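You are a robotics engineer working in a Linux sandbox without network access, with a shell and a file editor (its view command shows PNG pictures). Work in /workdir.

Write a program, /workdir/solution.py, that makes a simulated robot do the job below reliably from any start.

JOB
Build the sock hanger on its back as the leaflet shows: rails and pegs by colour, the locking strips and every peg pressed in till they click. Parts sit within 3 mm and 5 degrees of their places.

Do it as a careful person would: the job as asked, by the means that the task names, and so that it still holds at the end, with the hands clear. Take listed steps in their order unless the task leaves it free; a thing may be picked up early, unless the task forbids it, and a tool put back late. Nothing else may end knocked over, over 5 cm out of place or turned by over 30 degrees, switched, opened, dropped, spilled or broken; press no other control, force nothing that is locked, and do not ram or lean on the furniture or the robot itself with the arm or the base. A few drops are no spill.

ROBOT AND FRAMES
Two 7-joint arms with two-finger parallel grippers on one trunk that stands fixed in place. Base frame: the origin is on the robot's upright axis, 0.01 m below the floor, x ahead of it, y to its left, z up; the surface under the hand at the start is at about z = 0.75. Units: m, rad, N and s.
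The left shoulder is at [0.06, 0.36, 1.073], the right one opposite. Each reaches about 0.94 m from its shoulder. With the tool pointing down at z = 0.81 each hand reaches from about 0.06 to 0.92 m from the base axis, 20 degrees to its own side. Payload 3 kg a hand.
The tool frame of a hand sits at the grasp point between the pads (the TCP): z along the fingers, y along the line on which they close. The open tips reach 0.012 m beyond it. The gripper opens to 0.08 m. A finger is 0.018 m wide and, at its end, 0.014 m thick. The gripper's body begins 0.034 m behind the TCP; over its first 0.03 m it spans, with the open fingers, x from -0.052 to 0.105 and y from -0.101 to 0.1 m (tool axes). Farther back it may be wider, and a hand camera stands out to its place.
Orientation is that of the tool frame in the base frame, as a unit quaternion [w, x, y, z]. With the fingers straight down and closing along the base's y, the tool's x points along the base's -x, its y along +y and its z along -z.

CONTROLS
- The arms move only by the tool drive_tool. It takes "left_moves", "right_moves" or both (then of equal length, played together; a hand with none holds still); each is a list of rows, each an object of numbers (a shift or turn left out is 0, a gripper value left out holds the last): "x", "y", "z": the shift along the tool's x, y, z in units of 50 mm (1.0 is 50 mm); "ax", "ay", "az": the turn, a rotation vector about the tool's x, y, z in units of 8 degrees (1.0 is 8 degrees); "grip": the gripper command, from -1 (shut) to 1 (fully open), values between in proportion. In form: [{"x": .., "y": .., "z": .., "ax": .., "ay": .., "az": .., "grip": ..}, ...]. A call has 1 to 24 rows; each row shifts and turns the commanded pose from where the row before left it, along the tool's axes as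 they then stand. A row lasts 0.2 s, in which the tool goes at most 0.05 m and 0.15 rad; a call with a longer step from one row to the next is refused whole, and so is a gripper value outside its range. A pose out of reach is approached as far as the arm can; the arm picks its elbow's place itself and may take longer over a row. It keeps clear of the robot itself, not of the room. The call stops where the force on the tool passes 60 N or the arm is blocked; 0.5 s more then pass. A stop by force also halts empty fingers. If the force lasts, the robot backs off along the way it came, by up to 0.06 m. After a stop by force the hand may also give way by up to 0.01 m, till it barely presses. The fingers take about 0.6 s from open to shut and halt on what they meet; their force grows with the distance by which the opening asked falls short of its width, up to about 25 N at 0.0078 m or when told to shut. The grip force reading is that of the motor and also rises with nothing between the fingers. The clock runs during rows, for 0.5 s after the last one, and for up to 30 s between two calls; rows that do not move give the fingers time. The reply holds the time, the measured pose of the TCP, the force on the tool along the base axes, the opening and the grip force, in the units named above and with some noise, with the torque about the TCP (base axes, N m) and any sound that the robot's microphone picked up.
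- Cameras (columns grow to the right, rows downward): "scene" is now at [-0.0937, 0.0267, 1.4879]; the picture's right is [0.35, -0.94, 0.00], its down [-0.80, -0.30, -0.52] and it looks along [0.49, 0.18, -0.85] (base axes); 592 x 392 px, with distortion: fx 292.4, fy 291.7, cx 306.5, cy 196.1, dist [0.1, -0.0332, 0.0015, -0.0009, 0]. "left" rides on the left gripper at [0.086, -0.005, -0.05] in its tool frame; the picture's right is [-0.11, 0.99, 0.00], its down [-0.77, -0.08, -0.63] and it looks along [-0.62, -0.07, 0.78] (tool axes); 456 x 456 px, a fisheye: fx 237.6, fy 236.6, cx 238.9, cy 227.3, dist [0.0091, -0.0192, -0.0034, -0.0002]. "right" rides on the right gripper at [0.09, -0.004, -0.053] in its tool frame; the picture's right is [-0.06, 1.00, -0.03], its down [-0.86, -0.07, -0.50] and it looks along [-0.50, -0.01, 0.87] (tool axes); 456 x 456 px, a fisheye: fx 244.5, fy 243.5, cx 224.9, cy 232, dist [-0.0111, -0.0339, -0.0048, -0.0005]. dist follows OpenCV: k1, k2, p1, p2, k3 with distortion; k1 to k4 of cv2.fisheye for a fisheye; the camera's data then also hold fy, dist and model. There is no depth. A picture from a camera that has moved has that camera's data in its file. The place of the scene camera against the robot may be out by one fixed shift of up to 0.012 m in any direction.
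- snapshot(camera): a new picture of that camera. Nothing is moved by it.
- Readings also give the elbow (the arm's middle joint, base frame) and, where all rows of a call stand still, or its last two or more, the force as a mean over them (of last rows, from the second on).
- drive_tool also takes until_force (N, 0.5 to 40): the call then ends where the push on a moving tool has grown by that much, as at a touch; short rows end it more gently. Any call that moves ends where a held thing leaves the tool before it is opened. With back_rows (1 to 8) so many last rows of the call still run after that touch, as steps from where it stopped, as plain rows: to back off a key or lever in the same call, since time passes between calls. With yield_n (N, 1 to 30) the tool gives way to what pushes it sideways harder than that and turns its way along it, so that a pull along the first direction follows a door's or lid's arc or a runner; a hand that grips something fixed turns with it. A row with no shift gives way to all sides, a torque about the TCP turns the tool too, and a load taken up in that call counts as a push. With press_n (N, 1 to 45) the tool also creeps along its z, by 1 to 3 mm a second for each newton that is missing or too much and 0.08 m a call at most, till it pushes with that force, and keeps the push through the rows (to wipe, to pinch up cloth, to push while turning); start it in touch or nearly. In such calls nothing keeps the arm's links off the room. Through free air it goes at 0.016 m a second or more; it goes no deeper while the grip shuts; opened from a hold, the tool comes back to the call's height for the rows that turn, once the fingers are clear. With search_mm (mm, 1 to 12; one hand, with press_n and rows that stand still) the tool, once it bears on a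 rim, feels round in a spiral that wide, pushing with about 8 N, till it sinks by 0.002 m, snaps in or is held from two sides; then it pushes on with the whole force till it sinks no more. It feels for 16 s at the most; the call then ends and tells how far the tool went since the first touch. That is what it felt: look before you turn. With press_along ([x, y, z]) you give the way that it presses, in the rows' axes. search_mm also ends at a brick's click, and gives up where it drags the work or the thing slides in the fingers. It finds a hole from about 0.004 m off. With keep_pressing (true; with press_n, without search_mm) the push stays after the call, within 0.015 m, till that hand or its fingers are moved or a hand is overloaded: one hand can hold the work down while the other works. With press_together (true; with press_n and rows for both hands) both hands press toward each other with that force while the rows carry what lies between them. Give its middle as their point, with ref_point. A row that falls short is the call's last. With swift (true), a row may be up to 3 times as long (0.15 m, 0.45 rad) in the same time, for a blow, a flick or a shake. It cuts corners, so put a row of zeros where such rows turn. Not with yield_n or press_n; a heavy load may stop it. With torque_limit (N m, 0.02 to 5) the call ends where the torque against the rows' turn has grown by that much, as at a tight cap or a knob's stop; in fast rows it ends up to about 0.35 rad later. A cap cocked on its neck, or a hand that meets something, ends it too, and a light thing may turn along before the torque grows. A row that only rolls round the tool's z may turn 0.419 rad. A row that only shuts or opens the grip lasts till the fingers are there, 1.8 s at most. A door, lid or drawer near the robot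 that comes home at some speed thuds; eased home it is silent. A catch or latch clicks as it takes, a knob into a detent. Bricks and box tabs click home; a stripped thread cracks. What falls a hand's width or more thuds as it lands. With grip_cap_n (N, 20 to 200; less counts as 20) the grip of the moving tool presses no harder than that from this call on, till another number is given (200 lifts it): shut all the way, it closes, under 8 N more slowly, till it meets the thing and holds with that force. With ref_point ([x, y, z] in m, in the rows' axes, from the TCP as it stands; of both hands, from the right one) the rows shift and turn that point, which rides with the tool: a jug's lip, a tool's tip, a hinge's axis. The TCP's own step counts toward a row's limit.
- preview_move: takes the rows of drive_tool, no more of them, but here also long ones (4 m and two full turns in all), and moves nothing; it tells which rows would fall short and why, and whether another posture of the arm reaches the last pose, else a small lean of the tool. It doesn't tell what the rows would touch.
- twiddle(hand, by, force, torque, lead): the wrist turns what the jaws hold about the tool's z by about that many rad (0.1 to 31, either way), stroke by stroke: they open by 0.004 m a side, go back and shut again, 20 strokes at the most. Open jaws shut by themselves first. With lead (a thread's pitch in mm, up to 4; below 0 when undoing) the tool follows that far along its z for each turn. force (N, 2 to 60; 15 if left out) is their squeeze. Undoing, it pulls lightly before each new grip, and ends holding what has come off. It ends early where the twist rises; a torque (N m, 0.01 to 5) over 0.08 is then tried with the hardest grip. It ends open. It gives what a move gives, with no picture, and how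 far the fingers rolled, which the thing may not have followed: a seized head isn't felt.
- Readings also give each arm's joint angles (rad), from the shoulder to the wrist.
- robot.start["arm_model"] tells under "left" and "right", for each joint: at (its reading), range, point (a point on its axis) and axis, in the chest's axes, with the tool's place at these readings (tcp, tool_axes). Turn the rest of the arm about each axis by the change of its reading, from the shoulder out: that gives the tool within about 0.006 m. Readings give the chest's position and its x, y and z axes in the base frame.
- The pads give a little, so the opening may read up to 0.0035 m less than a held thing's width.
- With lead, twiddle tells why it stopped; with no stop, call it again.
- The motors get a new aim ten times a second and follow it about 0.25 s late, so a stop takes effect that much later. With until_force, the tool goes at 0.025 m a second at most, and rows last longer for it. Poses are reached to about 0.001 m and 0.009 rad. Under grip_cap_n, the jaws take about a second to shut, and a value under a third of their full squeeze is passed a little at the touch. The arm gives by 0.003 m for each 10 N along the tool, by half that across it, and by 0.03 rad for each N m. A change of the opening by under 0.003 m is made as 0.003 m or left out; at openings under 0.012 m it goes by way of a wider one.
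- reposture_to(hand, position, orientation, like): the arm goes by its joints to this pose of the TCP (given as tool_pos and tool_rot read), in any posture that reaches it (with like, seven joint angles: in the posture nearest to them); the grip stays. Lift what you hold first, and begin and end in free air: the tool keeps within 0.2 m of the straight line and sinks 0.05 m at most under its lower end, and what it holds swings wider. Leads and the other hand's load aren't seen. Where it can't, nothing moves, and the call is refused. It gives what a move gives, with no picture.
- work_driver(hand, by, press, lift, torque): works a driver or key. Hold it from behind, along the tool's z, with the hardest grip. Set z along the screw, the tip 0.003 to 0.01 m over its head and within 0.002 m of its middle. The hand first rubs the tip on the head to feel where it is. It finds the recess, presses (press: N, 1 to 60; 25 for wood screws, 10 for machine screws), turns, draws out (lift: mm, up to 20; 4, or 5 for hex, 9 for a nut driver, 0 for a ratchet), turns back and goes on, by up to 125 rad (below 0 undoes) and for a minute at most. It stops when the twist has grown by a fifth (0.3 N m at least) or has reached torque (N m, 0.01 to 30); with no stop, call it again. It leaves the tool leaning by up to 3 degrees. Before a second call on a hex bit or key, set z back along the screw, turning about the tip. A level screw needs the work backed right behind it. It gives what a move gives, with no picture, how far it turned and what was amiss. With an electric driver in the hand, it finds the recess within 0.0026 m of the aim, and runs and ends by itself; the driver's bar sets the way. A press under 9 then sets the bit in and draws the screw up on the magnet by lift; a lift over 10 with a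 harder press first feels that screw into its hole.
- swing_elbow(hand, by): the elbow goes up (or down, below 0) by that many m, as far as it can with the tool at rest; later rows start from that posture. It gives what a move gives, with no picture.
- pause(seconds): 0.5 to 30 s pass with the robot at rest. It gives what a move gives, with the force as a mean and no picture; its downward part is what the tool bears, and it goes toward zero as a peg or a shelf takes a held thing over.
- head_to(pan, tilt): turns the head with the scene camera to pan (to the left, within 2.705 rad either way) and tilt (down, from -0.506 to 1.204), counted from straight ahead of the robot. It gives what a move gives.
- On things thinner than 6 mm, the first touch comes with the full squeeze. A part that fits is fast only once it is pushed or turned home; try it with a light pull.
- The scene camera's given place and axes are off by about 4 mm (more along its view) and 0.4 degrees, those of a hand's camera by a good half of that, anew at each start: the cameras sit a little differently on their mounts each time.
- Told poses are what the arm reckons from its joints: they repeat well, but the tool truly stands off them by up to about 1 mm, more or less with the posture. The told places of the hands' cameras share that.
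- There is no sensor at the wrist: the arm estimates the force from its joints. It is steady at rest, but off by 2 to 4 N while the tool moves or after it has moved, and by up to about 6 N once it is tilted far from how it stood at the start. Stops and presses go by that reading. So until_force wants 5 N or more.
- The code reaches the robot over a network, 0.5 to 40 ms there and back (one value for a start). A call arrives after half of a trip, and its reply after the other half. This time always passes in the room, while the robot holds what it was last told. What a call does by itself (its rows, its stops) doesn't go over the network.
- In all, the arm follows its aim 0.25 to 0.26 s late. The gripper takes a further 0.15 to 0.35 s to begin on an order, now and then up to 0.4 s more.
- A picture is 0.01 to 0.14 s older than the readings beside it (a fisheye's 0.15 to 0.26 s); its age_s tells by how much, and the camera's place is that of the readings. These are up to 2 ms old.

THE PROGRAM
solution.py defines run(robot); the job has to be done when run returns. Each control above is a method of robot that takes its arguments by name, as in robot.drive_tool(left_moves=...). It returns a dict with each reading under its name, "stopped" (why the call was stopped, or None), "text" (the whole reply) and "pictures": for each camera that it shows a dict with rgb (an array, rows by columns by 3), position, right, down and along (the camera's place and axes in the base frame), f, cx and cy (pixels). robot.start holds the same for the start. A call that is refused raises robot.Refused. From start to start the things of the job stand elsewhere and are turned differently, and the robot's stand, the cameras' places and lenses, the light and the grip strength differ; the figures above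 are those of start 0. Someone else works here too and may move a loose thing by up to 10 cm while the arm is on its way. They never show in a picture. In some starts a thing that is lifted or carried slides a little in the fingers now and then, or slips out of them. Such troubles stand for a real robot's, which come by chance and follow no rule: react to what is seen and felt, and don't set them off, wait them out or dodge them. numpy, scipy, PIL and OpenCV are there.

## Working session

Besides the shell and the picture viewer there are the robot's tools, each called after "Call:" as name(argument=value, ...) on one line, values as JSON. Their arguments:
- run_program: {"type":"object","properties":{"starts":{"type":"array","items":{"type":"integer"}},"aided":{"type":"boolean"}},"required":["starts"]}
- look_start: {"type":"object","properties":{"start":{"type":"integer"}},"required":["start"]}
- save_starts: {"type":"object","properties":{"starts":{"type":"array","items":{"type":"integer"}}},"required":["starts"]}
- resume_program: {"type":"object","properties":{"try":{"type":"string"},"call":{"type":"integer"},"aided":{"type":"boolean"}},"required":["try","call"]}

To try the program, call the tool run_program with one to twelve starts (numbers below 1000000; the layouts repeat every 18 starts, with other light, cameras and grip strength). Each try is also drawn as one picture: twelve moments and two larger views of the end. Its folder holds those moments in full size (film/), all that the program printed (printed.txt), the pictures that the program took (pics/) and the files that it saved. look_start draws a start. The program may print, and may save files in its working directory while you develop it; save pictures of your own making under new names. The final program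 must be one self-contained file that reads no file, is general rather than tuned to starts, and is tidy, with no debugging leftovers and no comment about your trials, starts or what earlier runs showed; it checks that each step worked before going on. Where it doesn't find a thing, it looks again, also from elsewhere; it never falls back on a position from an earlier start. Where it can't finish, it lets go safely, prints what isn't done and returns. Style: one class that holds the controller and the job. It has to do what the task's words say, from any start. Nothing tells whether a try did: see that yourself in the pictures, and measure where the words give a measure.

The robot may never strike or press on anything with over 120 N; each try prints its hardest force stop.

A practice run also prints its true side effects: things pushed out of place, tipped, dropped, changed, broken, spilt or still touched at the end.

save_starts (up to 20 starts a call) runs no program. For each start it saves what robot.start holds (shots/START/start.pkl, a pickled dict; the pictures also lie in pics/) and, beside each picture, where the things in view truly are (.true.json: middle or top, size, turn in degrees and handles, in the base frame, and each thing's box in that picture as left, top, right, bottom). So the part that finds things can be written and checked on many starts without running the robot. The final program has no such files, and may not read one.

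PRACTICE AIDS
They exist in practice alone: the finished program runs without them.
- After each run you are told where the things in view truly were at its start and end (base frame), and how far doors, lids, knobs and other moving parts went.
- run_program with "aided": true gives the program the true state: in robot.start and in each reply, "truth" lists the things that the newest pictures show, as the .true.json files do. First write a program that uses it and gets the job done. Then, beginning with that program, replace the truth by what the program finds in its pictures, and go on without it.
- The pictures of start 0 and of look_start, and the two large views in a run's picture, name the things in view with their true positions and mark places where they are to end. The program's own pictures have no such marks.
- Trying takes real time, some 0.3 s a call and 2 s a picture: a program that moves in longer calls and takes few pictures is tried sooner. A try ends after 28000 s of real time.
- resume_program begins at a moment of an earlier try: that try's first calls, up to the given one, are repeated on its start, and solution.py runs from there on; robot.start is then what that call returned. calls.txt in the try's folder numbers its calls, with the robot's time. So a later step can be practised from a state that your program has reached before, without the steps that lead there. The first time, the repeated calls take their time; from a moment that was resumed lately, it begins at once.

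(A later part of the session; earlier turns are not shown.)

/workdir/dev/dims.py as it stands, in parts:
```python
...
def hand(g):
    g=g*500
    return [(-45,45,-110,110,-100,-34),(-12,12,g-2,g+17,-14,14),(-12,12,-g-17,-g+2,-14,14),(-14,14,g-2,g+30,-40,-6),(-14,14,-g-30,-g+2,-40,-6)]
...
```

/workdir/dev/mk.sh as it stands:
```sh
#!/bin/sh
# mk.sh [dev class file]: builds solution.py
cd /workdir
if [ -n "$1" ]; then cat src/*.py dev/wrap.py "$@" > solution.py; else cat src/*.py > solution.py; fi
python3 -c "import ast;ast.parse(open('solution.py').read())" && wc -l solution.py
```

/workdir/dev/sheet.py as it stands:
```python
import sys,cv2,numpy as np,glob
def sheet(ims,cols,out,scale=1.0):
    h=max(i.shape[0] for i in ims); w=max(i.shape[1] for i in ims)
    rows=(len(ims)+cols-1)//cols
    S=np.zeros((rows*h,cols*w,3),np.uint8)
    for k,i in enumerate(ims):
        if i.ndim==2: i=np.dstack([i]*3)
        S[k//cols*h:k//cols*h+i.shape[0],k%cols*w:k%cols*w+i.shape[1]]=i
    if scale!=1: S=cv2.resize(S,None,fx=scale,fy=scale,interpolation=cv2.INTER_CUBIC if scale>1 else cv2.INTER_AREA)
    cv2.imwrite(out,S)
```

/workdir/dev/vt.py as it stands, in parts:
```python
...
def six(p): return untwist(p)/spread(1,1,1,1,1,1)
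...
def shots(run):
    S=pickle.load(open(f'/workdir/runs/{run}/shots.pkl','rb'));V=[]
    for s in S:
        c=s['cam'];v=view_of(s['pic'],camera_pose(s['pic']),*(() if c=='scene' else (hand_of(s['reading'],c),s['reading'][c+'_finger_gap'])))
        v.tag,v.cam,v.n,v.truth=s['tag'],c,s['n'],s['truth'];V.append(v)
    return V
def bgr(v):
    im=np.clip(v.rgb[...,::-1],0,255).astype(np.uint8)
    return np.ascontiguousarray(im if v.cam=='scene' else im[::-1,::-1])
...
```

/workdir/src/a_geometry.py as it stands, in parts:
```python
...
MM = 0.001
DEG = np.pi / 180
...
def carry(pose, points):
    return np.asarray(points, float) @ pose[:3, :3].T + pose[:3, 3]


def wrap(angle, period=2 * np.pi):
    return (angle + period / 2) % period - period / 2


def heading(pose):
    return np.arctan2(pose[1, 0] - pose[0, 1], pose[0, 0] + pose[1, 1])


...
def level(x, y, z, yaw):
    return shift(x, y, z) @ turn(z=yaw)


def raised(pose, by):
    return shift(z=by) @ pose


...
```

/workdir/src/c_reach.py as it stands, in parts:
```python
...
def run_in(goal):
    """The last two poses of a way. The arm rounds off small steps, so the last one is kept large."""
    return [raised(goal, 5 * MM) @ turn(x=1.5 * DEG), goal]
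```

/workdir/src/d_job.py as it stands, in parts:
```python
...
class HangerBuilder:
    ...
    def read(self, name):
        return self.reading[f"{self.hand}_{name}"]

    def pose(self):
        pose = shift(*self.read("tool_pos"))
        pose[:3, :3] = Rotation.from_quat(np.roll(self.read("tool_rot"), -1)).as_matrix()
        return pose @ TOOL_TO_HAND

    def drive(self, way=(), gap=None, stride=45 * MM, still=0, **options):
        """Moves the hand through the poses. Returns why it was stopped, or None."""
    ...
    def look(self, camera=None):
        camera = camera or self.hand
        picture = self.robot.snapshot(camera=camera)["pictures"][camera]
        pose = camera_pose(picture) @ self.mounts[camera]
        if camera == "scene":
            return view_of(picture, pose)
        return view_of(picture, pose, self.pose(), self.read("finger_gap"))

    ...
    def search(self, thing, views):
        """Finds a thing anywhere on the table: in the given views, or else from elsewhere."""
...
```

View /workdir/tmp/a.png

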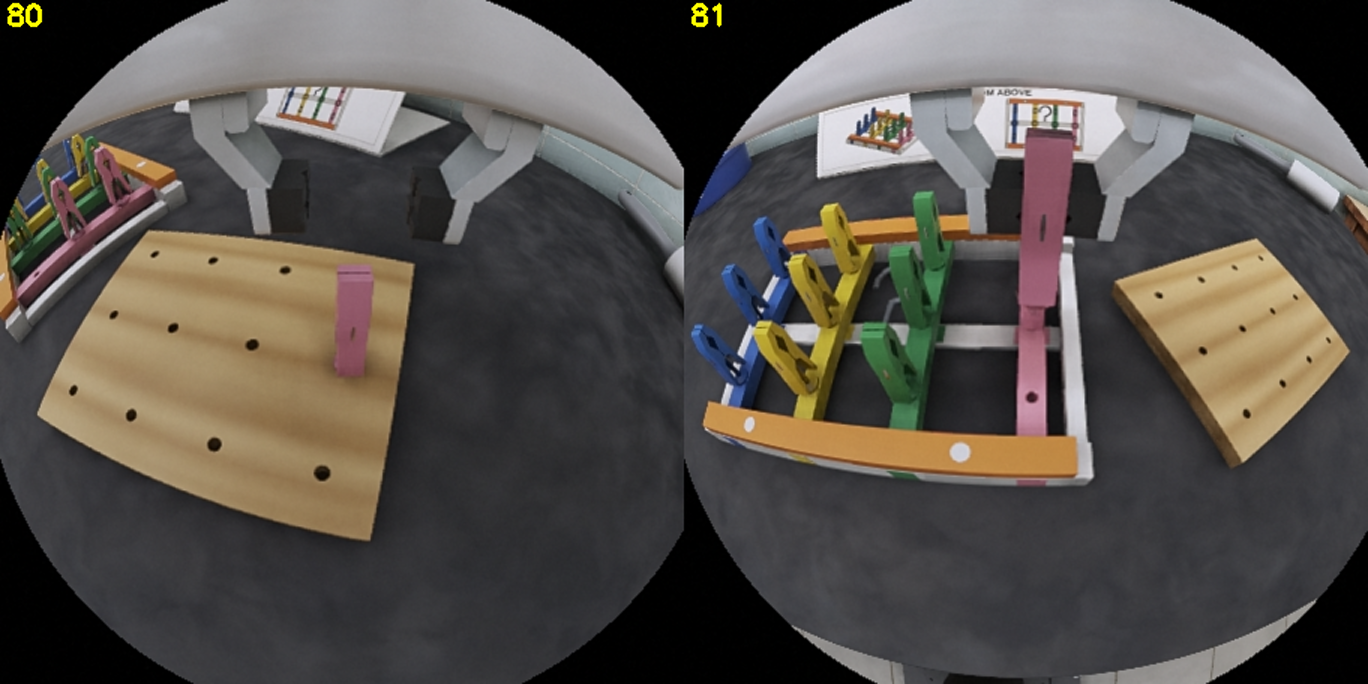

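```bash
cd /workdir && cat > tmp/e6.py <<'E'
exec(open('/workdir/dev/vt.py').read())
import re
for run in sys.argv[1:]:
    V=shots(run);L=open(f'runs/{run}/trace.txt').read().split('\n')
    for k,l in enumerate(L):
        m=re.search(r'snapshot (\w+) #(\d+) take (\w+) peg',l)
        if not m: continue
        i=int(m[2]);v=V[i]
        R=[re.search(r'\[(\S+), (\S+), (\S+)\] yaw (\S+) lean (\S+) (\S+) F (\[.*?\]) gap (\S+)',x) for x in L[k+1:k+12]];R=[r for r in R if r]
        c=[n for n,r in enumerate(R) if float(r[8])<.0135]
        if not c or i+1>=len(V): continue
        c=c[0]
        H=[level(*map(float,r.groups()[:3]),float(r[4])*DEG) for r in R]
        T=[t for t in v.truth if 'peg' in t['name']]
        t=min(T,key=lambda t:norm(np.array(t['centre'])-H[c][:3,3]))
        t2=min(V[i+1].truth,key=lambda t:norm(np.array(t['centre'])-V[i+1].hand[:3,3]))
        if norm(np.array(t['centre'])-H[c][:3,3])>.03: continue
        print(run[-2:],i,m[1][0],'peg in hand',(carry(inv(H[c-1]),t['centre'])*1e3)[:2].round(1),'yaw %.0f'%(wrap((t['yaw']+90)*DEG-heading(H[c]),np.pi)/DEG),'close',six(inv(H[c-1])@H[c])[:3].round(1),R[c][7],R[c][8],'->',(carry(inv(V[i+1].hand),t2['centre'])*1e3).round(1),'t',t2['tilt'])
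E
python3 tmp/e6.py 015_start35 015_start31
```

```text
35 43 l peg in hand [1.5 0.2] yaw -0 close [0.5 0.2 0.2] [-0.7, -0.5, 1.1] 0.0119 -> [  0.6   0.9 -18.3] t 0
35 48 l peg in hand [0.4 0.5] yaw -0 close [0.  0.  0.1] [0.2, 0.4, 2.3] 0.0119 -> [  1.3   0.8 -18.9] t 0
35 51 l peg in hand [1.  0.6] yaw 3 close [-0.1 -0.  -0.1] [-0.1, -0.1, 0.0] 0.0119 -> [  2.5   0.7 -18.7] t 1
35 54 l peg in hand [0.2 1.6] yaw -0 close [ 0.   0.  -0.2] [1.7, 0.6, 1.2] 0.0119 -> [  0.6   0.3 -18.3] t 1
35 58 r peg in hand [-0.8 -0.2] yaw -1 close [-1.   0.4 -0.1] [-0.7, -0.7, 1.8] 0.0119 -> [ -0.2  -0.2 -17.9] t 1
35 61 r peg in hand [0.  0.4] yaw 2 close [ 0.1  0.1 -0.1] [1.2, -0.8, 2.5] 0.0119 -> [  1.9  -0.2 -17.4] t 3
35 64 r peg in hand [ 0.6 -1.3] yaw -2 close [-0.2 -0.1 -0.2] [0.9, -1.2, 2.5] 0.0119 -> [ -0.2  -0.1 -18.6] t 1
35 68 r peg in hand [-0.6 -0. ] yaw -2 close [-0.1 -0.   0.1] [0.5, -2.8, 1.9] 0.0119 -> [  1.9  -0.1 -17.5] t 4
35 71 r peg in hand [1.  0.6] yaw 0 close [0.1 0.  0. ] [0.3, -1.5, 1.4] 0.0119 -> [ -0.2  -0.5 -17.8] t 0
35 74 r peg in hand [-0.5 -1.5] yaw -2 close [-0.7 -0.2  0.9] [1.1, -0.1, 3.3] 0.0121 -> [ -4.3   0.4 -17.7] t 7
35 77 r peg in hand [ 0.1 -0.7] yaw 3 close [0.  0.  0.1] [-0.1, -1.2, 2.1] 0.0119 -> [ -0.4   0.2 -18. ] t 1
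31 52 l peg in hand [ 0.9 -0.2] yaw 0 close [-0.  -0.   0.1] [1.6, -1.8, 1.9] 0.0112 -> [  0.6  -0.1 -16.9] t 1
31 57 l peg in hand [0.5 0.8] yaw 0 close [0.1 0.  0. ] [1.7, -0.4, 1.3] 0.0112 -> [ -0.2   0.2 -23.4] t 0
31 61 l peg in hand [ 0.1 -0.2] yaw -1 close [-0.   0.   0.1] [0.3, -2.0, 1.2] 0.0112 -> [ -0.1   0.2 -23.7] t 0
31 64 l peg in hand [0.9 0.3] yaw -1 close [ 0.1  0.  -0.4] [2.6, -0.6, 0.6] 0.0112 -> [  0.3   0.1 -13.5] t 1
31 68 l peg in hand [-0.1 -0.2] yaw -8 close [ 0.1 -0.  -0.1] [0.5, -1.9, 0.9] 0.0112 -> [  0.7   0.5 -16.8] t 1
31 72 r peg in hand [-0.1 -0.4] yaw -2 close [0.  0.  0.3] [1.5, 0.1, 0.4] 0.0112 -> [  0.5   0.2 -15.7] t 1
31 75 r peg in hand [-0.1  0.9] yaw -0 close [-0.  -0.  -0.3] [1.0, 0.6, 0.3] 0.0112 -> [ -0.1  -0.4 -17.6] t 0
31 78 r peg in hand [ 0.3 -0. ] yaw 2 close [ 0.   0.  -0.1] [0.8, 0.1, -0.3] 0.0112 -> [  0.3   0.2 -17. ] t 0
31 82 r peg in hand [ 0.4 -0.2] yaw -2 close [-0.1  0.2  0.1] [0.9, 0.1, 0.1] 0.0112 -> [ -0.8  -0.1 -17.4] t 1
31 85 r peg in hand [0.2 0.4] yaw 1 close [0.1 0.1 0. ] [-0.8, -0.7, -0.2] 0.0112 -> [  0.4   0.2 -17. ] t 0
31 93 r peg in hand [0.7 0.2] yaw -2 close [0. 0. 0.] [-0.4, -1.3, 1.7] 0.0112 -> [  0.4   0.4 -16.7] t 1
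```

```bash
cd /workdir && cat > tmp/e7.py <<'E'
exec(open('/workdir/dev/vt.py').read())
V=shots('010_start9')
a=cv2.resize(bgr(V[1])[80:240,270:390],None,fx=4,fy=4,interpolation=cv2.INTER_CUBIC)
b=cv2.resize(bgr(V[1])[80:240,165:285],None,fx=4,fy=4,interpolation=cv2.INTER_CUBIC)
V=shots('015_start35')
c=cv2.resize(bgr(V[76])[110:270,20:140],None,fx=4,fy=4,interpolation=cv2.INTER_CUBIC)
d=cv2.resize((np.clip(bgr(V[80])[60:220,150:320]/255.,0,1)**.5*255).astype(np.uint8),None,fx=4,fy=4,interpolation=cv2.INTER_CUBIC)
cv2.imwrite('tmp/a.png',cv2.resize(np.hstack([a,b,c,d]),None,fx=.7,fy=.7,interpolation=cv2.INTER_AREA))
for r in ('015_start35','015_start34','015_start33'):
    print([t['size'] for t in shots(r)[0].truth if 'peg' in t['name'] or 'frame' in t['name']][:2])
E
python3 tmp/e7.py
```

```text
[[0.279, 0.199, 0.029], [0.014, 0.021, 0.071]]
[[0.292, 0.209, 0.03], [0.015, 0.022, 0.074]]
[[0.275, 0.197, 0.028], [0.014, 0.021, 0.07]]
```

View /workdir/tmp/a.png

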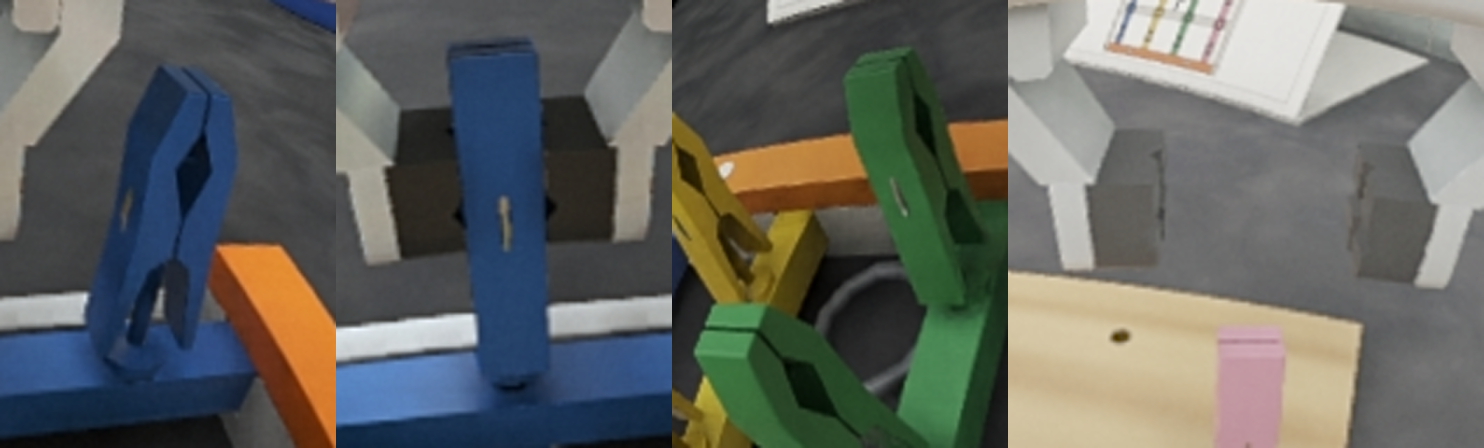

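```bash
cd /workdir && cat > dev/x_probe.py <<'E'

class Dev(HangerBuilder):
    def build(self):
        self.hand = 'right'
        self.look()
        base = level(.589, -.3445, .8027, -15 * DEG)
        def state():
            t = min(self.reading['truth'], key=lambda t: norm(np.array(t['centre']) - self.pose()[:3, 3]))
            p = carry(inv(self.pose()), t['centre']) * 1000
            return '%d(%.0f,%.0f)' % (t['tilt'], p[0], p[2])
        for mode in ('plain', 'two', 'high', 'cap40', 'cap25'):
            rng, out = np.random.default_rng(1), []
            for i in range(12):
                g = base @ level(*rng.uniform(-1.5, 1.5, 2) * MM, (7 * (mode == 'high') + rng.uniform(-.5, .5)) * MM, rng.uniform(-4, 4) * DEG)
                self.drive(run_in(g), gap=.03)
                if mode == 'two':
                    self.drive(gap=.016)
                self.drive(gap=0.0, **({'grip_cap_n': int(mode[3:])} if 'cap' in mode else {}))
                a = state()
                self.drive([raised(g, 5 * MM)], stride=6 * MM)
                out.append(a + '>' + state())
                f = self.read('grasp_force')
                self.drive([raised(g, 1 * MM)])
                self.drive(gap=.03)
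            print(mode, f, *out)
E
sh dev/mk.sh dev/x_probe.py
```

```text
1129 solution.py
```

Call:
resume_program(try="015_start35", call=406, aided=true)

```text
start 35: the program ran to its end; ended at 855 s after 313 calls; force stops 0; side effects: the hand isn't clear of sa pink peg0; picture: runs/018_start35/film.png
truly, at the start (base frame, m): hanger frame middle [0.508, -0.003, 0.756], turned -93.0 degrees; blue rail middle [0.368, 0.108, 0.749], turned -10.0 degrees; yellow rail middle [0.513, 0.476, 0.749], turned -138.0 degrees; green rail middle [0.578, 0.203, 0.749], turned -75.0 degrees; pink rail middle [0.659, -0.034, 0.749], turned 5.0 degrees; blue swivel peg middle [0.449, -0.295, 0.785], turned -104.0 degrees; blue swivel peg middle [0.43, -0.249, 0.785], turned -14.0 degrees; blue swivel peg middle [0.481, -0.228, 0.785], turned -113.0 degrees; yellow swivel peg middle [0.5, -0.274, 0.785], turned -47.0 degrees; yellow swivel peg middle [0.55, -0.253, 0.785], turned 2.0 degrees; yellow swivel peg middle [0.469, -0.341, 0.785], turned -153.0 degrees; green swivel peg middle [0.519, -0.32, 0.785], turned 124.0 degrees; green swivel peg middle [0.531, -0.207, 0.785], turned -102.0 degrees; green swivel peg middle [0.57, -0.299, 0.785], turned 43.0 degrees; pink swivel peg middle [0.589, -0.345, 0.785], turned -105.0 degrees; pink swivel peg middle [0.488, -0.387, 0.785], turned -114.0 degrees
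truly, at the end (base frame, m): hanger frame middle [0.506, 0.0, 0.756], turned -93.0 degrees; blue rail middle [0.511, 0.107, 0.757], turned 87.0 degrees; yellow rail middle [0.507, 0.035, 0.757], turned -93.0 degrees; green rail middle [0.503, -0.036, 0.757], turned -93.0 degrees; pink rail middle [0.501, -0.108, 0.757], turned 87.0 degrees; blue swivel peg middle [0.562, 0.105, 0.791], turned -93.0 degrees; blue swivel peg middle [0.511, 0.107, 0.79], turned 88.0 degrees; blue swivel peg middle [0.459, 0.11, 0.79], turned -92.0 degrees; yellow swivel peg middle [0.456, 0.037, 0.791], turned -93.0 degrees; yellow swivel peg middle [0.507, 0.035, 0.79], turned 88.0 degrees; yellow swivel peg middle [0.558, 0.033, 0.79], turned -93.0 degrees; green swivel peg middle [0.452, -0.033, 0.79], turned 87.0 degrees; green swivel peg middle [0.503, -0.036, 0.79], turned -93.0 degrees; green swivel peg middle [0.557, -0.038, 0.791], turned 87.0 degrees; pink swivel peg middle [0.578, -0.343, 0.785], turned -103.0 degrees; pink swivel peg middle [0.478, -0.384, 0.785], turned -114.0 degrees
plain 64.3 0(-0,-18)>0(-0,-18) 0(-0,-18)>0(-1,-18) 0(-2,-18)>0(-1,-19) 17(8,-16)>17(7,-17) 19(8,-17)>19(8,-17) 19(6,-17)>19(7,-17) 17(4,-16)>17(3,-17) 18(7,-17)>18(7,-17) 18(7,-18)>18(7,-18) 18(9,-17)>18(8,-17) 17(7,-17)>17(7,-17) 16(5,-17)>16(5,-17)
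two 63.9 15(6,-16)>15(6,-16) 17(7,-17)>17(7,-18) 17(4,-17)>17(5,-17) 2(-3,-17)>2(-3,-17) 1(-4,-18)>1(-4,-18) 1(-5,-17)>1(-5,-17) 2(-5,-18)>1(-4,-18) 0(-2,-18)>0(-2,-17) 1(-5,-18)>1(-5,-18) 1(-3,-18)>1(-3,-18) 1(-5,-18)>1(-6,-18) 0(-7,-18)>0(-6,-19)
high 63.7 0(-5,-25)>1(-5,-25) 0(-5,-25)>1(-5,-25) 1(-7,-26)>1(-7,-26) 1(-6,-24)>1(-6,-24) 1(-6,-24)>1(-6,-24) 1(-9,-25)>1(-10,-25) 1(-9,-25)>1(-9,-24) 1(-6,-25)>1(-6,-25) 1(-7,-25)>1(-6,-25) 1(-5,-25)>1(-5,-25) 1(-8,-25)>0(-7,-25) 1(-8,-25)>1(-8,-25)
cap40 37.6 0(-6,-17)>1(-6,-17) 1(-6,-18)>1(-6,-19) 1(-7,-18)>1(-7,-19) 1(-6,-17)>1(-6,-18) 0(-6,-18)>0(-6,-18) 0(-7,-17)>1(-8,-18) 1(-8,-17)>1(-9,-18) 0(-5,-18)>0(-5,-18) 0(-7,-18)>0(-8,-18) 0(-6,-18)>0(-6,-18) 1(-8,-18)>0(-8,-19) 1(-8,-19)>1(-8,-19)
cap25 25.8 1(-8,-17)>1(-7,-17) 0(-8,-18)>1(-8,-18) 1(-9,-18)>1(-9,-18) 0(-8,-17)>0(-8,-18) 1(-7,-18)>1(-7,-18) 1(-10,-18)>0(-10,-19) 2(-13,-18)>2(-13,-18) 1(-8,-18)>1(-8,-18) 1(-11,-18)>1(-11,-19) 0(-9,-18)>0(-9,-19) 0(-11,-18)>0(-11,-19) 1(-12,-18)>1(-12,-19)
```

```bash
cd /workdir && cat > dev/x_probe.py <<'E'

class Dev(HangerBuilder):
    def build(self):
        self.hand = 'right'
        self.look()
        def peg():
            return min(self.reading['truth'], key=lambda t: norm(np.array(t['centre']) - self.pose()[:3, 3]))
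        self.drive()
        for cap, dz in ((25, 0), (200, 7), (40, 0), (200, -7), (200, 0)):
            rng, out = np.random.default_rng(2), []
            for i in range(30):
                g = level(*peg()['centre'][:2], .8027, -15 * DEG) @ level(*rng.uniform(-1.2, 1.2, 2) * MM, (dz + rng.uniform(-.7, .7)) * MM, rng.uniform(-3, 3) * DEG)
                self.drive(run_in(g))
                a = peg()
                self.drive(gap=0.0, grip_cap_n=cap)
                b = peg()
                d = (np.array(b['centre']) - a['centre']) @ g[:3, :3] * 1000
                out.append('%d' % b['tilt'] + ('(%.0f,%.0f)' % (d[0], d[2]) if max(abs(d[0]), abs(d[2])) > 1.4 else ''))
                f = self.read('grasp_force')
                self.drive(gap=.03)
            print(cap, dz, f, *out)
E
sh dev/mk.sh dev/x_probe.py
```

```text
1125 solution.py
```

Call:
resume_program(try="015_start35", call=406, aided=true)

```text
start 35: the program ran to its end; ended at 1058 s after 452 calls; force stops 1, the hardest at 60 N; side effects: the hand isn't clear of sa pink peg0; picture: runs/019_start35/film.png
truly, at the start (base frame, m): hanger frame middle [0.508, -0.003, 0.756], turned -93.0 degrees; blue rail middle [0.368, 0.108, 0.749], turned -10.0 degrees; yellow rail middle [0.513, 0.476, 0.749], turned -138.0 degrees; green rail middle [0.578, 0.203, 0.749], turned -75.0 degrees; pink rail middle [0.659, -0.034, 0.749], turned 5.0 degrees; blue swivel peg middle [0.449, -0.295, 0.785], turned -104.0 degrees; blue swivel peg middle [0.43, -0.249, 0.785], turned -14.0 degrees; blue swivel peg middle [0.481, -0.228, 0.785], turned -113.0 degrees; yellow swivel peg middle [0.5, -0.274, 0.785], turned -47.0 degrees; yellow swivel peg middle [0.55, -0.253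, 0.785], turned 2.0 degrees; yellow swivel peg middle [0.469, -0.341, 0.785], turned -153.0 degrees; green swivel peg middle [0.519, -0.32, 0.785], turned 124.0 degrees; green swivel peg middle [0.531, -0.207, 0.785], turned -102.0 degrees; green swivel peg middle [0.57, -0.299, 0.785], turned 43.0 degrees; pink swivel peg middle [0.589, -0.345, 0.785], turned -105.0 degrees; pink swivel peg middle [0.488, -0.387, 0.785], turned -114.0 degrees
truly, at the end (base frame, m): hanger frame middle [0.506, 0.0, 0.756], turned -93.0 degrees; blue rail middle [0.511, 0.107, 0.757], turned 87.0 degrees; yellow rail middle [0.507, 0.035, 0.757], turned -93.0 degrees; green rail middle [0.503, -0.036, 0.757], turned -93.0 degrees; pink rail middle [0.501, -0.108, 0.757], turned 87.0 degrees; blue swivel peg middle [0.562, 0.105, 0.791], turned -93.0 degrees; blue swivel peg middle [0.511, 0.107, 0.79], turned 88.0 degrees; blue swivel peg middle [0.459, 0.11, 0.79], turned -92.0 degrees; yellow swivel peg middle [0.456, 0.037, 0.791], turned -93.0 degrees; yellow swivel peg middle [0.507, 0.035, 0.79], turned 88.0 degrees; yellow swivel peg middle [0.558, 0.033, 0.79], turned -93.0 degrees; green swivel peg middle [0.452, -0.033, 0.79], turned 87.0 degrees; green swivel peg middle [0.503, -0.036, 0.79], turned -93.0 degrees; green swivel peg middle [0.557, -0.038, 0.791], turned 87.0 degrees; pink swivel peg middle [0.59, -0.341, 0.785], turned 166.0 degrees; pink swivel peg middle [0.491, -0.385, 0.785], turned -112.0 degrees
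25 0 25.8 1 0 1 1 1 1 0 0 0 1 0 0 1 0 0 0 1 0 0 0 1 0 0 1 1 1 1 1 1 0
200 7 63.9 0 1 8(-4,1) 1 0 1 1 0 0 2 0 1 1(1,0) 2(-2,0) 0(2,0) 0 6(-3,0) 0 0 2 1 1 1 1 9(4,0) 1 1 1 0 1
40 0 37.1 0 0 0 1 1 0 1 0 1 1 1 1 0 1 1 0 0 1 1 0 1 1 0 2 1 1 1 0 0 0
200 -7 64.3 1 0 0 1 1 1 1 0 1 0 1 0 0 0 0 0 0 0 0 0 1 1 0 1 1 0 0 1 1 0
200 0 63.9 0 0 0 0 1 1 1 0 1 0 0 0 0 1 1 0 1 1 1 0 0 1 0 0 1 0 1 0 0 1
```

```bash
cd /workdir && grep -n "STOP" runs/019_start35/trace.txt | cut -c1-330; grep grip_cap runs/019_start35/trace.txt | sed 's/.*gap //' | awk '{printf "%s ", $1*1000; if (NR%30==0) print ""}'; sed -n '268,278p' runs/019_start35/trace.txt | cut -c1-150
```

```text
166:166 drive r 1 {'grip_cap_n': 200} t 752.8 [0.5909, -0.3381, 0.81] yaw -16.9 lean 0.2 -0.1 F [0.4, -0.9, 3.8] gap 0.0157 64.3 STOP stopped in row 1 (right hand): the force on the tool passed its limit at 60 N (the readings are from after the stop) {'stops so far': '1, the hardest at 60 N'}
11.9 11.9 11.9 11.9 11.9 11.9 11.9 11.9 11.9 11.9 11.9 11.9 11.9 11.9 11.9 11.9 11.9 11.9 11.9 11.9 11.9 11.9 11.9 11.9 11.9 11.9 11.9 11.9 11.9 11.9 
11.9 11.9 11.9 11.9 11.9 11.9 11.9 11.9 11.9 11.9 11.9 11.9 12.1 12.1 11.9 11.9 18.5 19.3 18.7 18.7 18.7 18.9 18.5 18.7 15.7 15.5 15.7 15.7 15.5 15.7 
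16.4 16.7 16.6 16.6 16.7 16.6 16.7 16.6 16.7 16.6 16.6 16.7 16.6 16.6 16.7 16.7 16.6 16.6 16.7 16.6 16.6 16.6 16.6 16.7 16.7 16.6 16.7 16.6 16.6 16.6 
17.3 17.3 17.3 17.1 17.3 17.1 17.1 17.3 17.1 17.1 17.1 17.1 17.1 17.1 17.1 17.1 17.3 17.3 17.1 17.1 17.1 17.3 17.1 17.3 17.3 17.1 17.3 17.3 17.1 16.9 
16.4 16.4 16.4 16.6 16.4 16.4 16.4 16.4 16.4 16.2 16.4 16.4 16.4 16.4 16.4 16.4 16.4 16.4 16.4 16.4 16.4 16.6 16.4 16.4 16.4 16.4 16.6 16.4 16.4 16.4 
268 drive r 1 {'grip_cap_n': 40} t 866.5 [0.5909, -0.3378, 0.8031] yaw -12.6 lean 0.2 0.1 F [1.5, -1.2, 2.0] gap 0.0166 37.4  {'stops so far': '1, the
269 drive r 1  t 867.6 [0.5909, -0.3378, 0.8031] yaw -12.6 lean 0.2 0.1 F [1.4, -1.3, 2.1] gap 0.0295 0.1  {'stops so far': '1, the hardest at 60 N'}
270 drive r 2  t 868.5 [0.591, -0.339, 0.8037] yaw -14.5 lean 0.0 -0.0 F [0.9, -0.6, 1.3] gap 0.0295 0.0  {'stops so far': '1, the hardest at 60 N'}
271 drive r 1 {'grip_cap_n': 40} t 870.0 [0.5911, -0.339, 0.8038] yaw -14.5 lean 0.0 -0.0 F [-0.3, -1.5, 1.2] gap 0.0166 37.1  {'stops so far': '1, th
272 drive r 1  t 870.9 [0.5911, -0.339, 0.8038] yaw -14.5 lean 0.0 -0.0 F [-0.3, -1.4, 1.0] gap 0.0304 0.1  {'stops so far': '1, the hardest at 60 N'}
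273 drive r 2  t 871.8 [0.5904, -0.3399, 0.7958] yaw -17.1 lean -0.0 0.1 F [0.4, -1.4, 0.0] gap 0.0304 0.0  {'stops so far': '1, the hardest at 60 N'}
274 drive r 1 {'grip_cap_n': 200} t 872.9 [0.5905, -0.3395, 0.7957] yaw -17.1 lean -0.0 0.1 F [0.2, -1.1, 1.8] gap 0.0173 64.2  {'stops so far': '1, t
275 drive r 1  t 874.0 [0.5905, -0.3395, 0.7957] yaw -17.1 lean -0.0 0.1 F [0.3, -1.7, 1.5] gap 0.0302 0.2  {'stops so far': '1, the hardest at 60 N'}
276 drive r 2  t 875.1 [0.5913, -0.3386, 0.7953] yaw -17.7 lean -0.0 -0.5 F [0.7, -0.8, 2.6] gap 0.0302 0.0  {'stops so far': '1, the hardest at 60 N'
277 drive r 1 {'grip_cap_n': 200} t 876.2 [0.5913, -0.3387, 0.7953] yaw -17.7 lean -0.0 -0.5 F [0.8, -0.5, 2.7] gap 0.0173 64.0  {'stops so far': '1, 
278 drive r 1  t 877.3 [0.5913, -0.3387, 0.7953] yaw -17.7 lean -0.0 -0.5 F [0.7, -0.4, 2.7] gap 0.0302 0.1  {'stops so far': '1, the hardest at 60 N'
```

```bash
cd /workdir && ls -la . src dev tmp | head -120 && wc -l src/*.py && cat src/a_geometry.py
```

```text
.:
total 92
drwxr-xr-x  9 agent agent  4096 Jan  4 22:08 .
drwxr-xr-x 22 root  root   4096 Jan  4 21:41 ..
drwxr-xr-x  2 agent agent  4096 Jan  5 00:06 dev
drwxr-xr-x  2 agent agent  4096 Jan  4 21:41 pics
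drwxr-xr-x 33 agent agent  4096 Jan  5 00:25 runs
drwxr-xr-x 60 agent agent  4096 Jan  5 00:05 shots
-rw-r--r--  1 agent agent 53669 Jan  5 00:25 solution.py
drwxr-xr-x  2 agent agent  4096 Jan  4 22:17 src
drwxr-xr-x  3 agent agent  4096 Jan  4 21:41 start0
drwxr-xr-x  2 agent agent  4096 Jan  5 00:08 tmp

dev:
total 88
drwxr-xr-x 2 agent agent 4096 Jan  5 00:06 .
drwxr-xr-x 9 agent agent 4096 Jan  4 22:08 ..
-rw-r--r-- 1 agent agent 4192 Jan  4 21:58 base.py
-rw-r--r-- 1 agent agent 5709 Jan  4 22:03 dims.py
-rw-r--r-- 1 agent agent 1648 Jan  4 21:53 ex1.py
-rw-r--r-- 1 agent agent 3223 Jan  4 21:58 ex2.py
-rw-r--r-- 1 agent agent 1892 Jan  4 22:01 ex3.py
-rw-r--r-- 1 agent agent 1047 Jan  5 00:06 hs.py
-rwxr-xr-x 1 agent agent  252 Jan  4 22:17 mk.sh
-rw-r--r-- 1 agent agent 1683 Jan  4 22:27 shapefit.py
-rw-r--r-- 1 agent agent  495 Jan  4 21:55 sheet.py
-rw-r--r-- 1 agent agent  431 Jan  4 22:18 show.py
-rw-r--r-- 1 agent agent  284 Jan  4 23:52 tr.sh
-rw-r--r-- 1 agent agent 1252 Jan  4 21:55 util.py
-rw-r--r-- 1 agent agent 2204 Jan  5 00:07 vt.py
-rw-r--r-- 1 agent agent 3130 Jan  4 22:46 wrap.py
-rw-r--r-- 1 agent agent 2653 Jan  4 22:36 x_first.py
-rw-r--r-- 1 agent agent 1616 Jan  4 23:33 x_log.py
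-rw-r--r-- 1 agent agent 1028 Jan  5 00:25 x_probe.py
-rw-r--r-- 1 agent agent 1426 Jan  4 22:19 x_survey.py

src:
total 60
drwxr-xr-x 2 agent agent  4096 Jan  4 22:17 .
drwxr-xr-x 9 agent agent  4096 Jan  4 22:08 ..
-rw-r--r-- 1 agent agent 10851 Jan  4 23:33 a_geometry.py
-rw-r--r-- 1 agent agent 12220 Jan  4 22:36 b_vision.py
-rw-r--r-- 1 agent agent  2494 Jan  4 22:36 c_reach.py
-rw-r--r-- 1 agent agent 23946 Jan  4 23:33 d_job.py

tmp:
total 7768
drwxr-xr-x 2 agent agent    4096 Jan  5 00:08 .
drwxr-xr-x 9 agent agent    4096 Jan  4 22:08 ..
-rw-r--r-- 1 agent agent  661885 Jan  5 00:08 a.png
-rw-r--r-- 1 agent agent  999867 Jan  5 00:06 b.png
-rw-r--r-- 1 agent agent   11826 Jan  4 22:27 cal.pkl
-rw-r--r-- 1 agent agent   11952 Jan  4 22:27 cal2.pkl
-rw-r--r-- 1 agent agent    1563 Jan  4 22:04 col.py
-rw-r--r-- 1 agent agent     181 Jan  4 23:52 e1.py
-rw-r--r-- 1 agent agent    2041 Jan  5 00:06 e2.py
-rw-r--r-- 1 agent agent     734 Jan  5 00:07 e3.py
-rw-r--r-- 1 agent agent    1332 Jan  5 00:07 e4.py
-rw-r--r-- 1 agent agent     190 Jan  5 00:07 e5.py
-rw-r--r-- 1 agent agent    1186 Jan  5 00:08 e6.py
-rw-r--r-- 1 agent agent     730 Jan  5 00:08 e7.py
-rw-r--r-- 1 agent agent     758 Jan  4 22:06 maps.py
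-rw-r--r-- 1 agent agent     824 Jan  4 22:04 reach.py
-rw-r--r-- 1 agent agent 3095458 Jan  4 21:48 scenes0.png
-rw-r--r-- 1 agent agent 3072808 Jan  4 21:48 scenes1.png
-rw-r--r-- 1 agent agent    2318 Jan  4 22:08 t1.py
-rw-r--r-- 1 agent agent     780 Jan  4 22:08 t2.py
-rw-r--r-- 1 agent agent     327 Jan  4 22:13 t3.py
-rw-r--r-- 1 agent agent    1341 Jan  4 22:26 t4.py
-rw-r--r-- 1 agent agent     627 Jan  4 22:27 t5.py
-rw-r--r-- 1 agent agent    1463 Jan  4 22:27 t6.py
-rw-r--r-- 1 agent agent    2272 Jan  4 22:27 t7.py
-rw-r--r-- 1 agent agent    1769 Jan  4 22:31 t8.py
-rw-r--r-- 1 agent agent    2298 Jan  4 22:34 t9.py
-rw-r--r-- 1 agent agent     869 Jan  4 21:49 truth.py
  278 src/a_geometry.py
  240 src/b_vision.py
   64 src/c_reach.py
  453 src/d_job.py
 1035 total
"""Builds the sock hanger: rails, then locking strips, then the pegs colour by colour.

Every thing is found by matching its outline in a top-down map of the pictures, and measured by
fitting the edges of its model. A held part and its seat are measured in one and the same picture.

Poses are 4 x 4 matrices in the base frame. A hand's frame sits at the TCP, with z toward the
wrist, y along the closing line and x away from the camera. A part's frame has z up from its
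underside and y across the two faces by which it is gripped. Sizes are those of a kit of scale 1.
"""
from itertools import product
from types import SimpleNamespace as Record

import cv2
import numpy as np
from numpy.linalg import inv, norm
from scipy.ndimage import gaussian_filter1d
from scipy.spatial.transform import Rotation

MM = 0.001
DEG = np.pi / 180

COLOURS = ("blue", "yellow", "green", "pink")  # in the order of the leaflet's steps
HUES = {  # middle and half width in degrees, least saturation
    "blue": (215, 28, 0.36), "yellow": (53, 13, 0.36), "green": (122, 42, 0.23),
    "pink": (334, 30, 0.14), "orange": (18, 17, 0.46), "wood": (32, 13, 0.22),
}

FRAME_HALF = (100 * MM, 140 * MM)
FRAME_TOP = 22 * MM
BEAM_X = 90 * MM
STUD_Y, STUD_HEIGHT = 72 * MM, 7 * MM
SLOT_Y = (108 * MM, 36 * MM, -36 * MM, -108 * MM)
SLOT_FLOOR = 8 * MM
RAIL = (186 * MM, 16 * MM, 13.6 * MM)
STRIP = (260 * MM, 20 * MM, 11.6 * MM)
HOLE_X = (52 * MM, 0.0, -52 * MM)
BLOCK = (160 * MM, 200 * MM, 16 * MM)
BLOCK_HOLES = tuple(product((-55 * MM, 0.0, 55 * MM), (-75 * MM, -25 * MM, 25 * MM, 75 * MM)))
PEG = (20.4 * MM, 12 * MM, 71.2 * MM)
STEM = 9 * MM
LEAFLET_WIDTH, LEAFLET_HEIGHT, LEAFLET_LEAN = 420 * MM, 297 * MM, 30 * DEG


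# ---------------------------------------------------------------- poses

def shift(x=0.0, y=0.0, z=0.0):
    pose = np.eye(4)
    pose[:3, 3] = x, y, z
    return pose


def turn(x=0.0, y=0.0, z=0.0):
    pose = np.eye(4)
    pose[:3, :3] = cv2.Rodrigues(np.array([x, y, z], float))[0]
    return pose


def twist(six):
    return shift(*six[:3]) @ turn(*six[3:6])


def untwist(pose):
    return np.r_[pose[:3, 3], Rotation.from_matrix(pose[:3, :3]).as_rotvec()]


def carry(pose, points):
    return np.asarray(points, float) @ pose[:3, :3].T + pose[:3, 3]


def wrap(angle, period=2 * np.pi):
    return (angle + period / 2) % period - period / 2


def heading(pose):
    return np.arctan2(pose[1, 0] - pose[0, 1], pose[0, 0] + pose[1, 1])


def tilt(pose):
    return np.arccos(np.clip(pose[2, 2], -1, 1))


def level(x, y, z, yaw):
    return shift(x, y, z) @ turn(z=yaw)


def raised(pose, by):
    return shift(z=by) @ pose


def at_height(pose, z):
    return raised(pose, z - pose[2, 3])


def apart(first, second):
    """The distance and the angle between two poses."""
    six = untwist(inv(first) @ second)
    return norm(six[:3]), norm(six[3:])


def unit(vectors):
    return vectors / (norm(vectors, axis=-1, keepdims=True) + 1e-12)


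def spread(x, y, z, about_x, about_y, about_z):
    """How far a pose may be off along and about its own axes, given in mm and degrees."""
    return np.array([x * MM, y * MM, z * MM, about_x * DEG, about_y * DEG, about_z * DEG])


HALF_TURN = turn(z=np.pi)
TOOL_TO_HAND = turn(y=np.pi)


# ---------------------------------------------------------------- shapes
# A shape has boxes (lowest and highest corner), which hide what is behind them, a skin of points
# that the hands keep clear of, and edge samples.
# A sample has seven rows: point, tangent, normal and extent of either face, and (cue, 0, 0).

BY_COLOUR, BY_SHADE = 0, 1


def edge(start, end, face, other=None, cue=BY_COLOUR, step=3 * MM):
    start, end = np.array(start, float), np.array(end, float)
    length = norm(end - start)
    along = (end - start) / length
    other = other or (-np.array(face[0]), face[1])
    margin = min(2 * MM, length / 4)
    count = int(np.clip(length / step, 5, 40))
    return [[start + along * s, along, *face, *other, (cue, 0, 0)]
            for s in np.linspace(margin, length - margin, count)]


def ring(x, y, z, radius, cue, outward=2.5 * MM):
    samples = []
    for angle in np.arange(0, 360, 15) * DEG:
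        out = np.array([np.cos(angle), np.sin(angle), 0])
        samples.append([(x, y, z) + out * radius, (-out[1], out[0], 0), (0, 0, 1), out * outward,
                        (0, 0, -1), out * outward, (cue, 0, 0)])
    return samples


def prism(outline, low, high, breadth, cue=BY_COLOUR, rims=(0, 1), skip=(), step=3 * MM):
    """The edges of an upright prism with a counter-clockwise outline."""
    corners = np.c_[np.array(outline, float), np.zeros(len(outline))]
    sides = np.roll(corners, -1, 0) - corners
    normals = unit(np.cross(sides, (0, 0, 1)))
    samples = []
    for i, (corner, side, normal) in enumerate(zip(corners, sides, normals)):
        for rim in () if i in skip else rims:
            up = np.array([0, 0, 2 * rim - 1.0])
            start = corner + (0, 0, (low, high)[rim])
            samples += edge(start, start + side, (up, -normal * breadth),
                            (normal, -up * (high - low)), cue, step=step)
        if len(rims) == 2:
            samples += edge(corner + (0, 0, low), corner + (0, 0, high), (normal, side),
                            (normals[i - 1], -sides[i - 1]), cue, step=step)
    return samples


def rectangle(half_x, half_y, x=0.0, y=0.0):
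    return [(x + i * half_x, y + j * half_y) for i, j in ((1, -1), (1, 1), (-1, 1), (-1, -1))]


def box(half_x, half_y, low, high, x=0.0, y=0.0):
    return (x - half_x, y - half_y, low), (x + half_x, y + half_y, high)


def box_tops(boxes, step=6 * MM):
    """Points spread over the top faces of the boxes."""
    points = []
    for low, high in boxes:
        xs, ys = (np.linspace(low[i], high[i], 2 + int((high[i] - low[i]) / step)) for i in (0, 1))
        points += product(xs, ys, [high[2]])
    return np.array(points)


def shape_of(samples, boxes, size, skin=None):
    return Record(edges=np.array(samples, float), boxes=np.array(boxes, float), size=np.array(size),
                  skin=box_tops(boxes) if skin is None else skin)


def slab_shape(size, rings):
    half = size[0] / 2, size[1] / 2
    samples = prism(rectangle(*half), 0, size[2], min(size[1], 20 * MM))
    for x, y, radius, cue in rings:
        samples += ring(x, y, size[2], radius, cue)
    return shape_of(samples, [box(*half, 0, size[2])], size)


def frame_shape():
    (outer, end), inner, back, half = FRAME_HALF, 80 * MM, 93.6 * MM, 8.6 * MM
    beam = [(inner, -end), (outer, -end), (outer, end), (inner, end)]
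    for y in SLOT_Y:
        beam += [(inner, y + half), (back, y + half), (back, y - half), (inner, y - half)]
    samples = prism(rectangle(9 * MM, 128 * MM), 0, 6 * MM, 18 * MM, rims=(1,), skip=(1, 3))
    boxes = [box(9 * MM, 128 * MM, 0, 6 * MM)]
    for side in (1, -1):
        samples += prism(side * np.array(beam), 0, FRAME_TOP, 10 * MM, rims=(1,))
        samples += prism(rectangle(inner, 6 * MM, y=side * 134 * MM), 0, 12 * MM, 12 * MM,
                         rims=(1,), skip=(0, 2))
        for y in SLOT_Y:
            border = y + side * 12 * MM
            samples += edge((-7 * MM, border, 6 * MM), (7 * MM, border, 6 * MM),
                            ((0, 0, 1), (0, side * 6 * MM, 0)))
        boxes += [box(10 * MM, end, 0, FRAME_TOP, x=side * BEAM_X),
                  box(inner, 6 * MM, 0, 12 * MM, y=side * 134 * MM)]
        boxes += [box(3 * MM, 3 * MM, FRAME_TOP, FRAME_TOP + STUD_HEIGHT, side * BEAM_X, y)
                  for y in (STUD_Y, -STUD_Y)]
    return shape_of(samples, boxes, (2 * outer, 2 * end, FRAME_TOP))


def peg_shape(flank=((10.2, 15), (7.65, 43), (7.95, 58), (4, 71.2))):
    flank = np.array(flank) * MM
    outline = np.r_[flank, flank[::-1] * (-1, 1)]
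    samples = np.array(prism(outline, -PEG[1] / 2, PEG[1] / 2, 5 * MM, skip=(len(outline) - 1,),
                             step=1.5 * MM), float)
    samples[:, :6] = samples[:, :6] @ turn(x=np.pi / 2)[:3, :3].T
    boxes = [box(9.5 * MM, PEG[1] / 2, STEM, 36 * MM), box(8 * MM, PEG[1] / 2, 36 * MM, 62 * MM),
             box(6 * MM, PEG[1] / 2, 62 * MM, PEG[2]), box(2.5 * MM, 2.5 * MM, 0, STEM)]
    return shape_of(samples, boxes, PEG)


def leaflet_shape():
    """The sheet leans back from its foot line, which runs along y."""
    half = LEAFLET_HEIGHT / 2, LEAFLET_WIDTH / 2
    stand = shift(z=4.5 * MM) @ turn(y=LEAFLET_LEAN - np.pi / 2) @ shift(x=half[0])
    samples = np.array(prism(rectangle(*half), -0.01 * MM, 0, 20 * MM, rims=(1,)), float)
    samples[:, :6] = samples[:, :6] @ stand[:3, :3].T
    samples[:, 0] += stand[:3, 3]
    return shape_of(samples, [box(20 * MM, half[1], 0, 5 * MM, x=20 * MM)], (0, LEAFLET_WIDTH, 0),
                    carry(stand, box_tops([box(*half, 0, 0)], 9 * MM)))


def hand_boxes(gap):
    boxes = [box(24 * MM, 102 * MM, 34 * MM, 50 * MM), box(32 * MM, 104 * MM, 50 * MM, 130 * MM),
             box(79 * MM, 22 * MM, 34 * MM, 70 * MM, x=-26 * MM)]
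    for side in (1, -1):
        for thick, low, high in ((14, -12, 8), (20, 8, 15), (27, 15, 34)):
            boxes.append(box(10 * MM, thick * MM / 2, low * MM, high * MM,
                             y=side * (gap + thick * MM) / 2))
    return np.array(boxes)


SHAPES = {
    "frame": frame_shape(),
    "rail": slab_shape(RAIL, [(x, 0, 3.2 * MM, BY_SHADE) for x in HOLE_X]),
    "strip": slab_shape(STRIP, [(x, 0, 5 * MM, BY_COLOUR) for x in (STUD_Y, -STUD_Y)]),
    "block": slab_shape(BLOCK, []),
    "peg": peg_shape(),
    "leaflet": leaflet_shape(),
}


def thing_of(kind, colour, number=""):
    """A thing on the table. Its base is the frame or the block, if it sits in one of them."""
    return Record(name=f"{colour} {kind} {number}".strip(), kind=kind, colour=colour, shape=SHAPES[kind],
                  pose=None, base=None, seat=None, done=False)


def hidden(eye, points, pose, boxes, slack=2 * MM):
    """Which points lie behind one of the boxes, seen from the eye. A box round the eye hides nothing."""
    back = inv(pose)
    eye = carry(back, eye)
    rays = carry(back, points) - eye + 1e-9
    first, second = ((boxes[:, None, i] - eye) / rays for i in (0, 1))
    enter, leave = np.minimum(first, second).max(2), np.maximum(first, second).min(2)
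    return ((enter < leave) & (enter > 0) & (enter < 1 - slack / norm(rays, axis=1))).any(0)


def box_distance(points, pose, boxes):
    """The least distance from the points to each box, below zero where a point is inside."""
    local = carry(inv(pose), points)[:, None]
    beyond = np.maximum(boxes[:, 0] - local, local - boxes[:, 1])
    distance = norm(np.maximum(beyond, 0), axis=2) + np.minimum(beyond.max(2), 0)
    return distance.min(0, initial=1.0)


def box_corners(boxes):
    return np.array([corner for limits in boxes for corner in product(*limits.T)])
```

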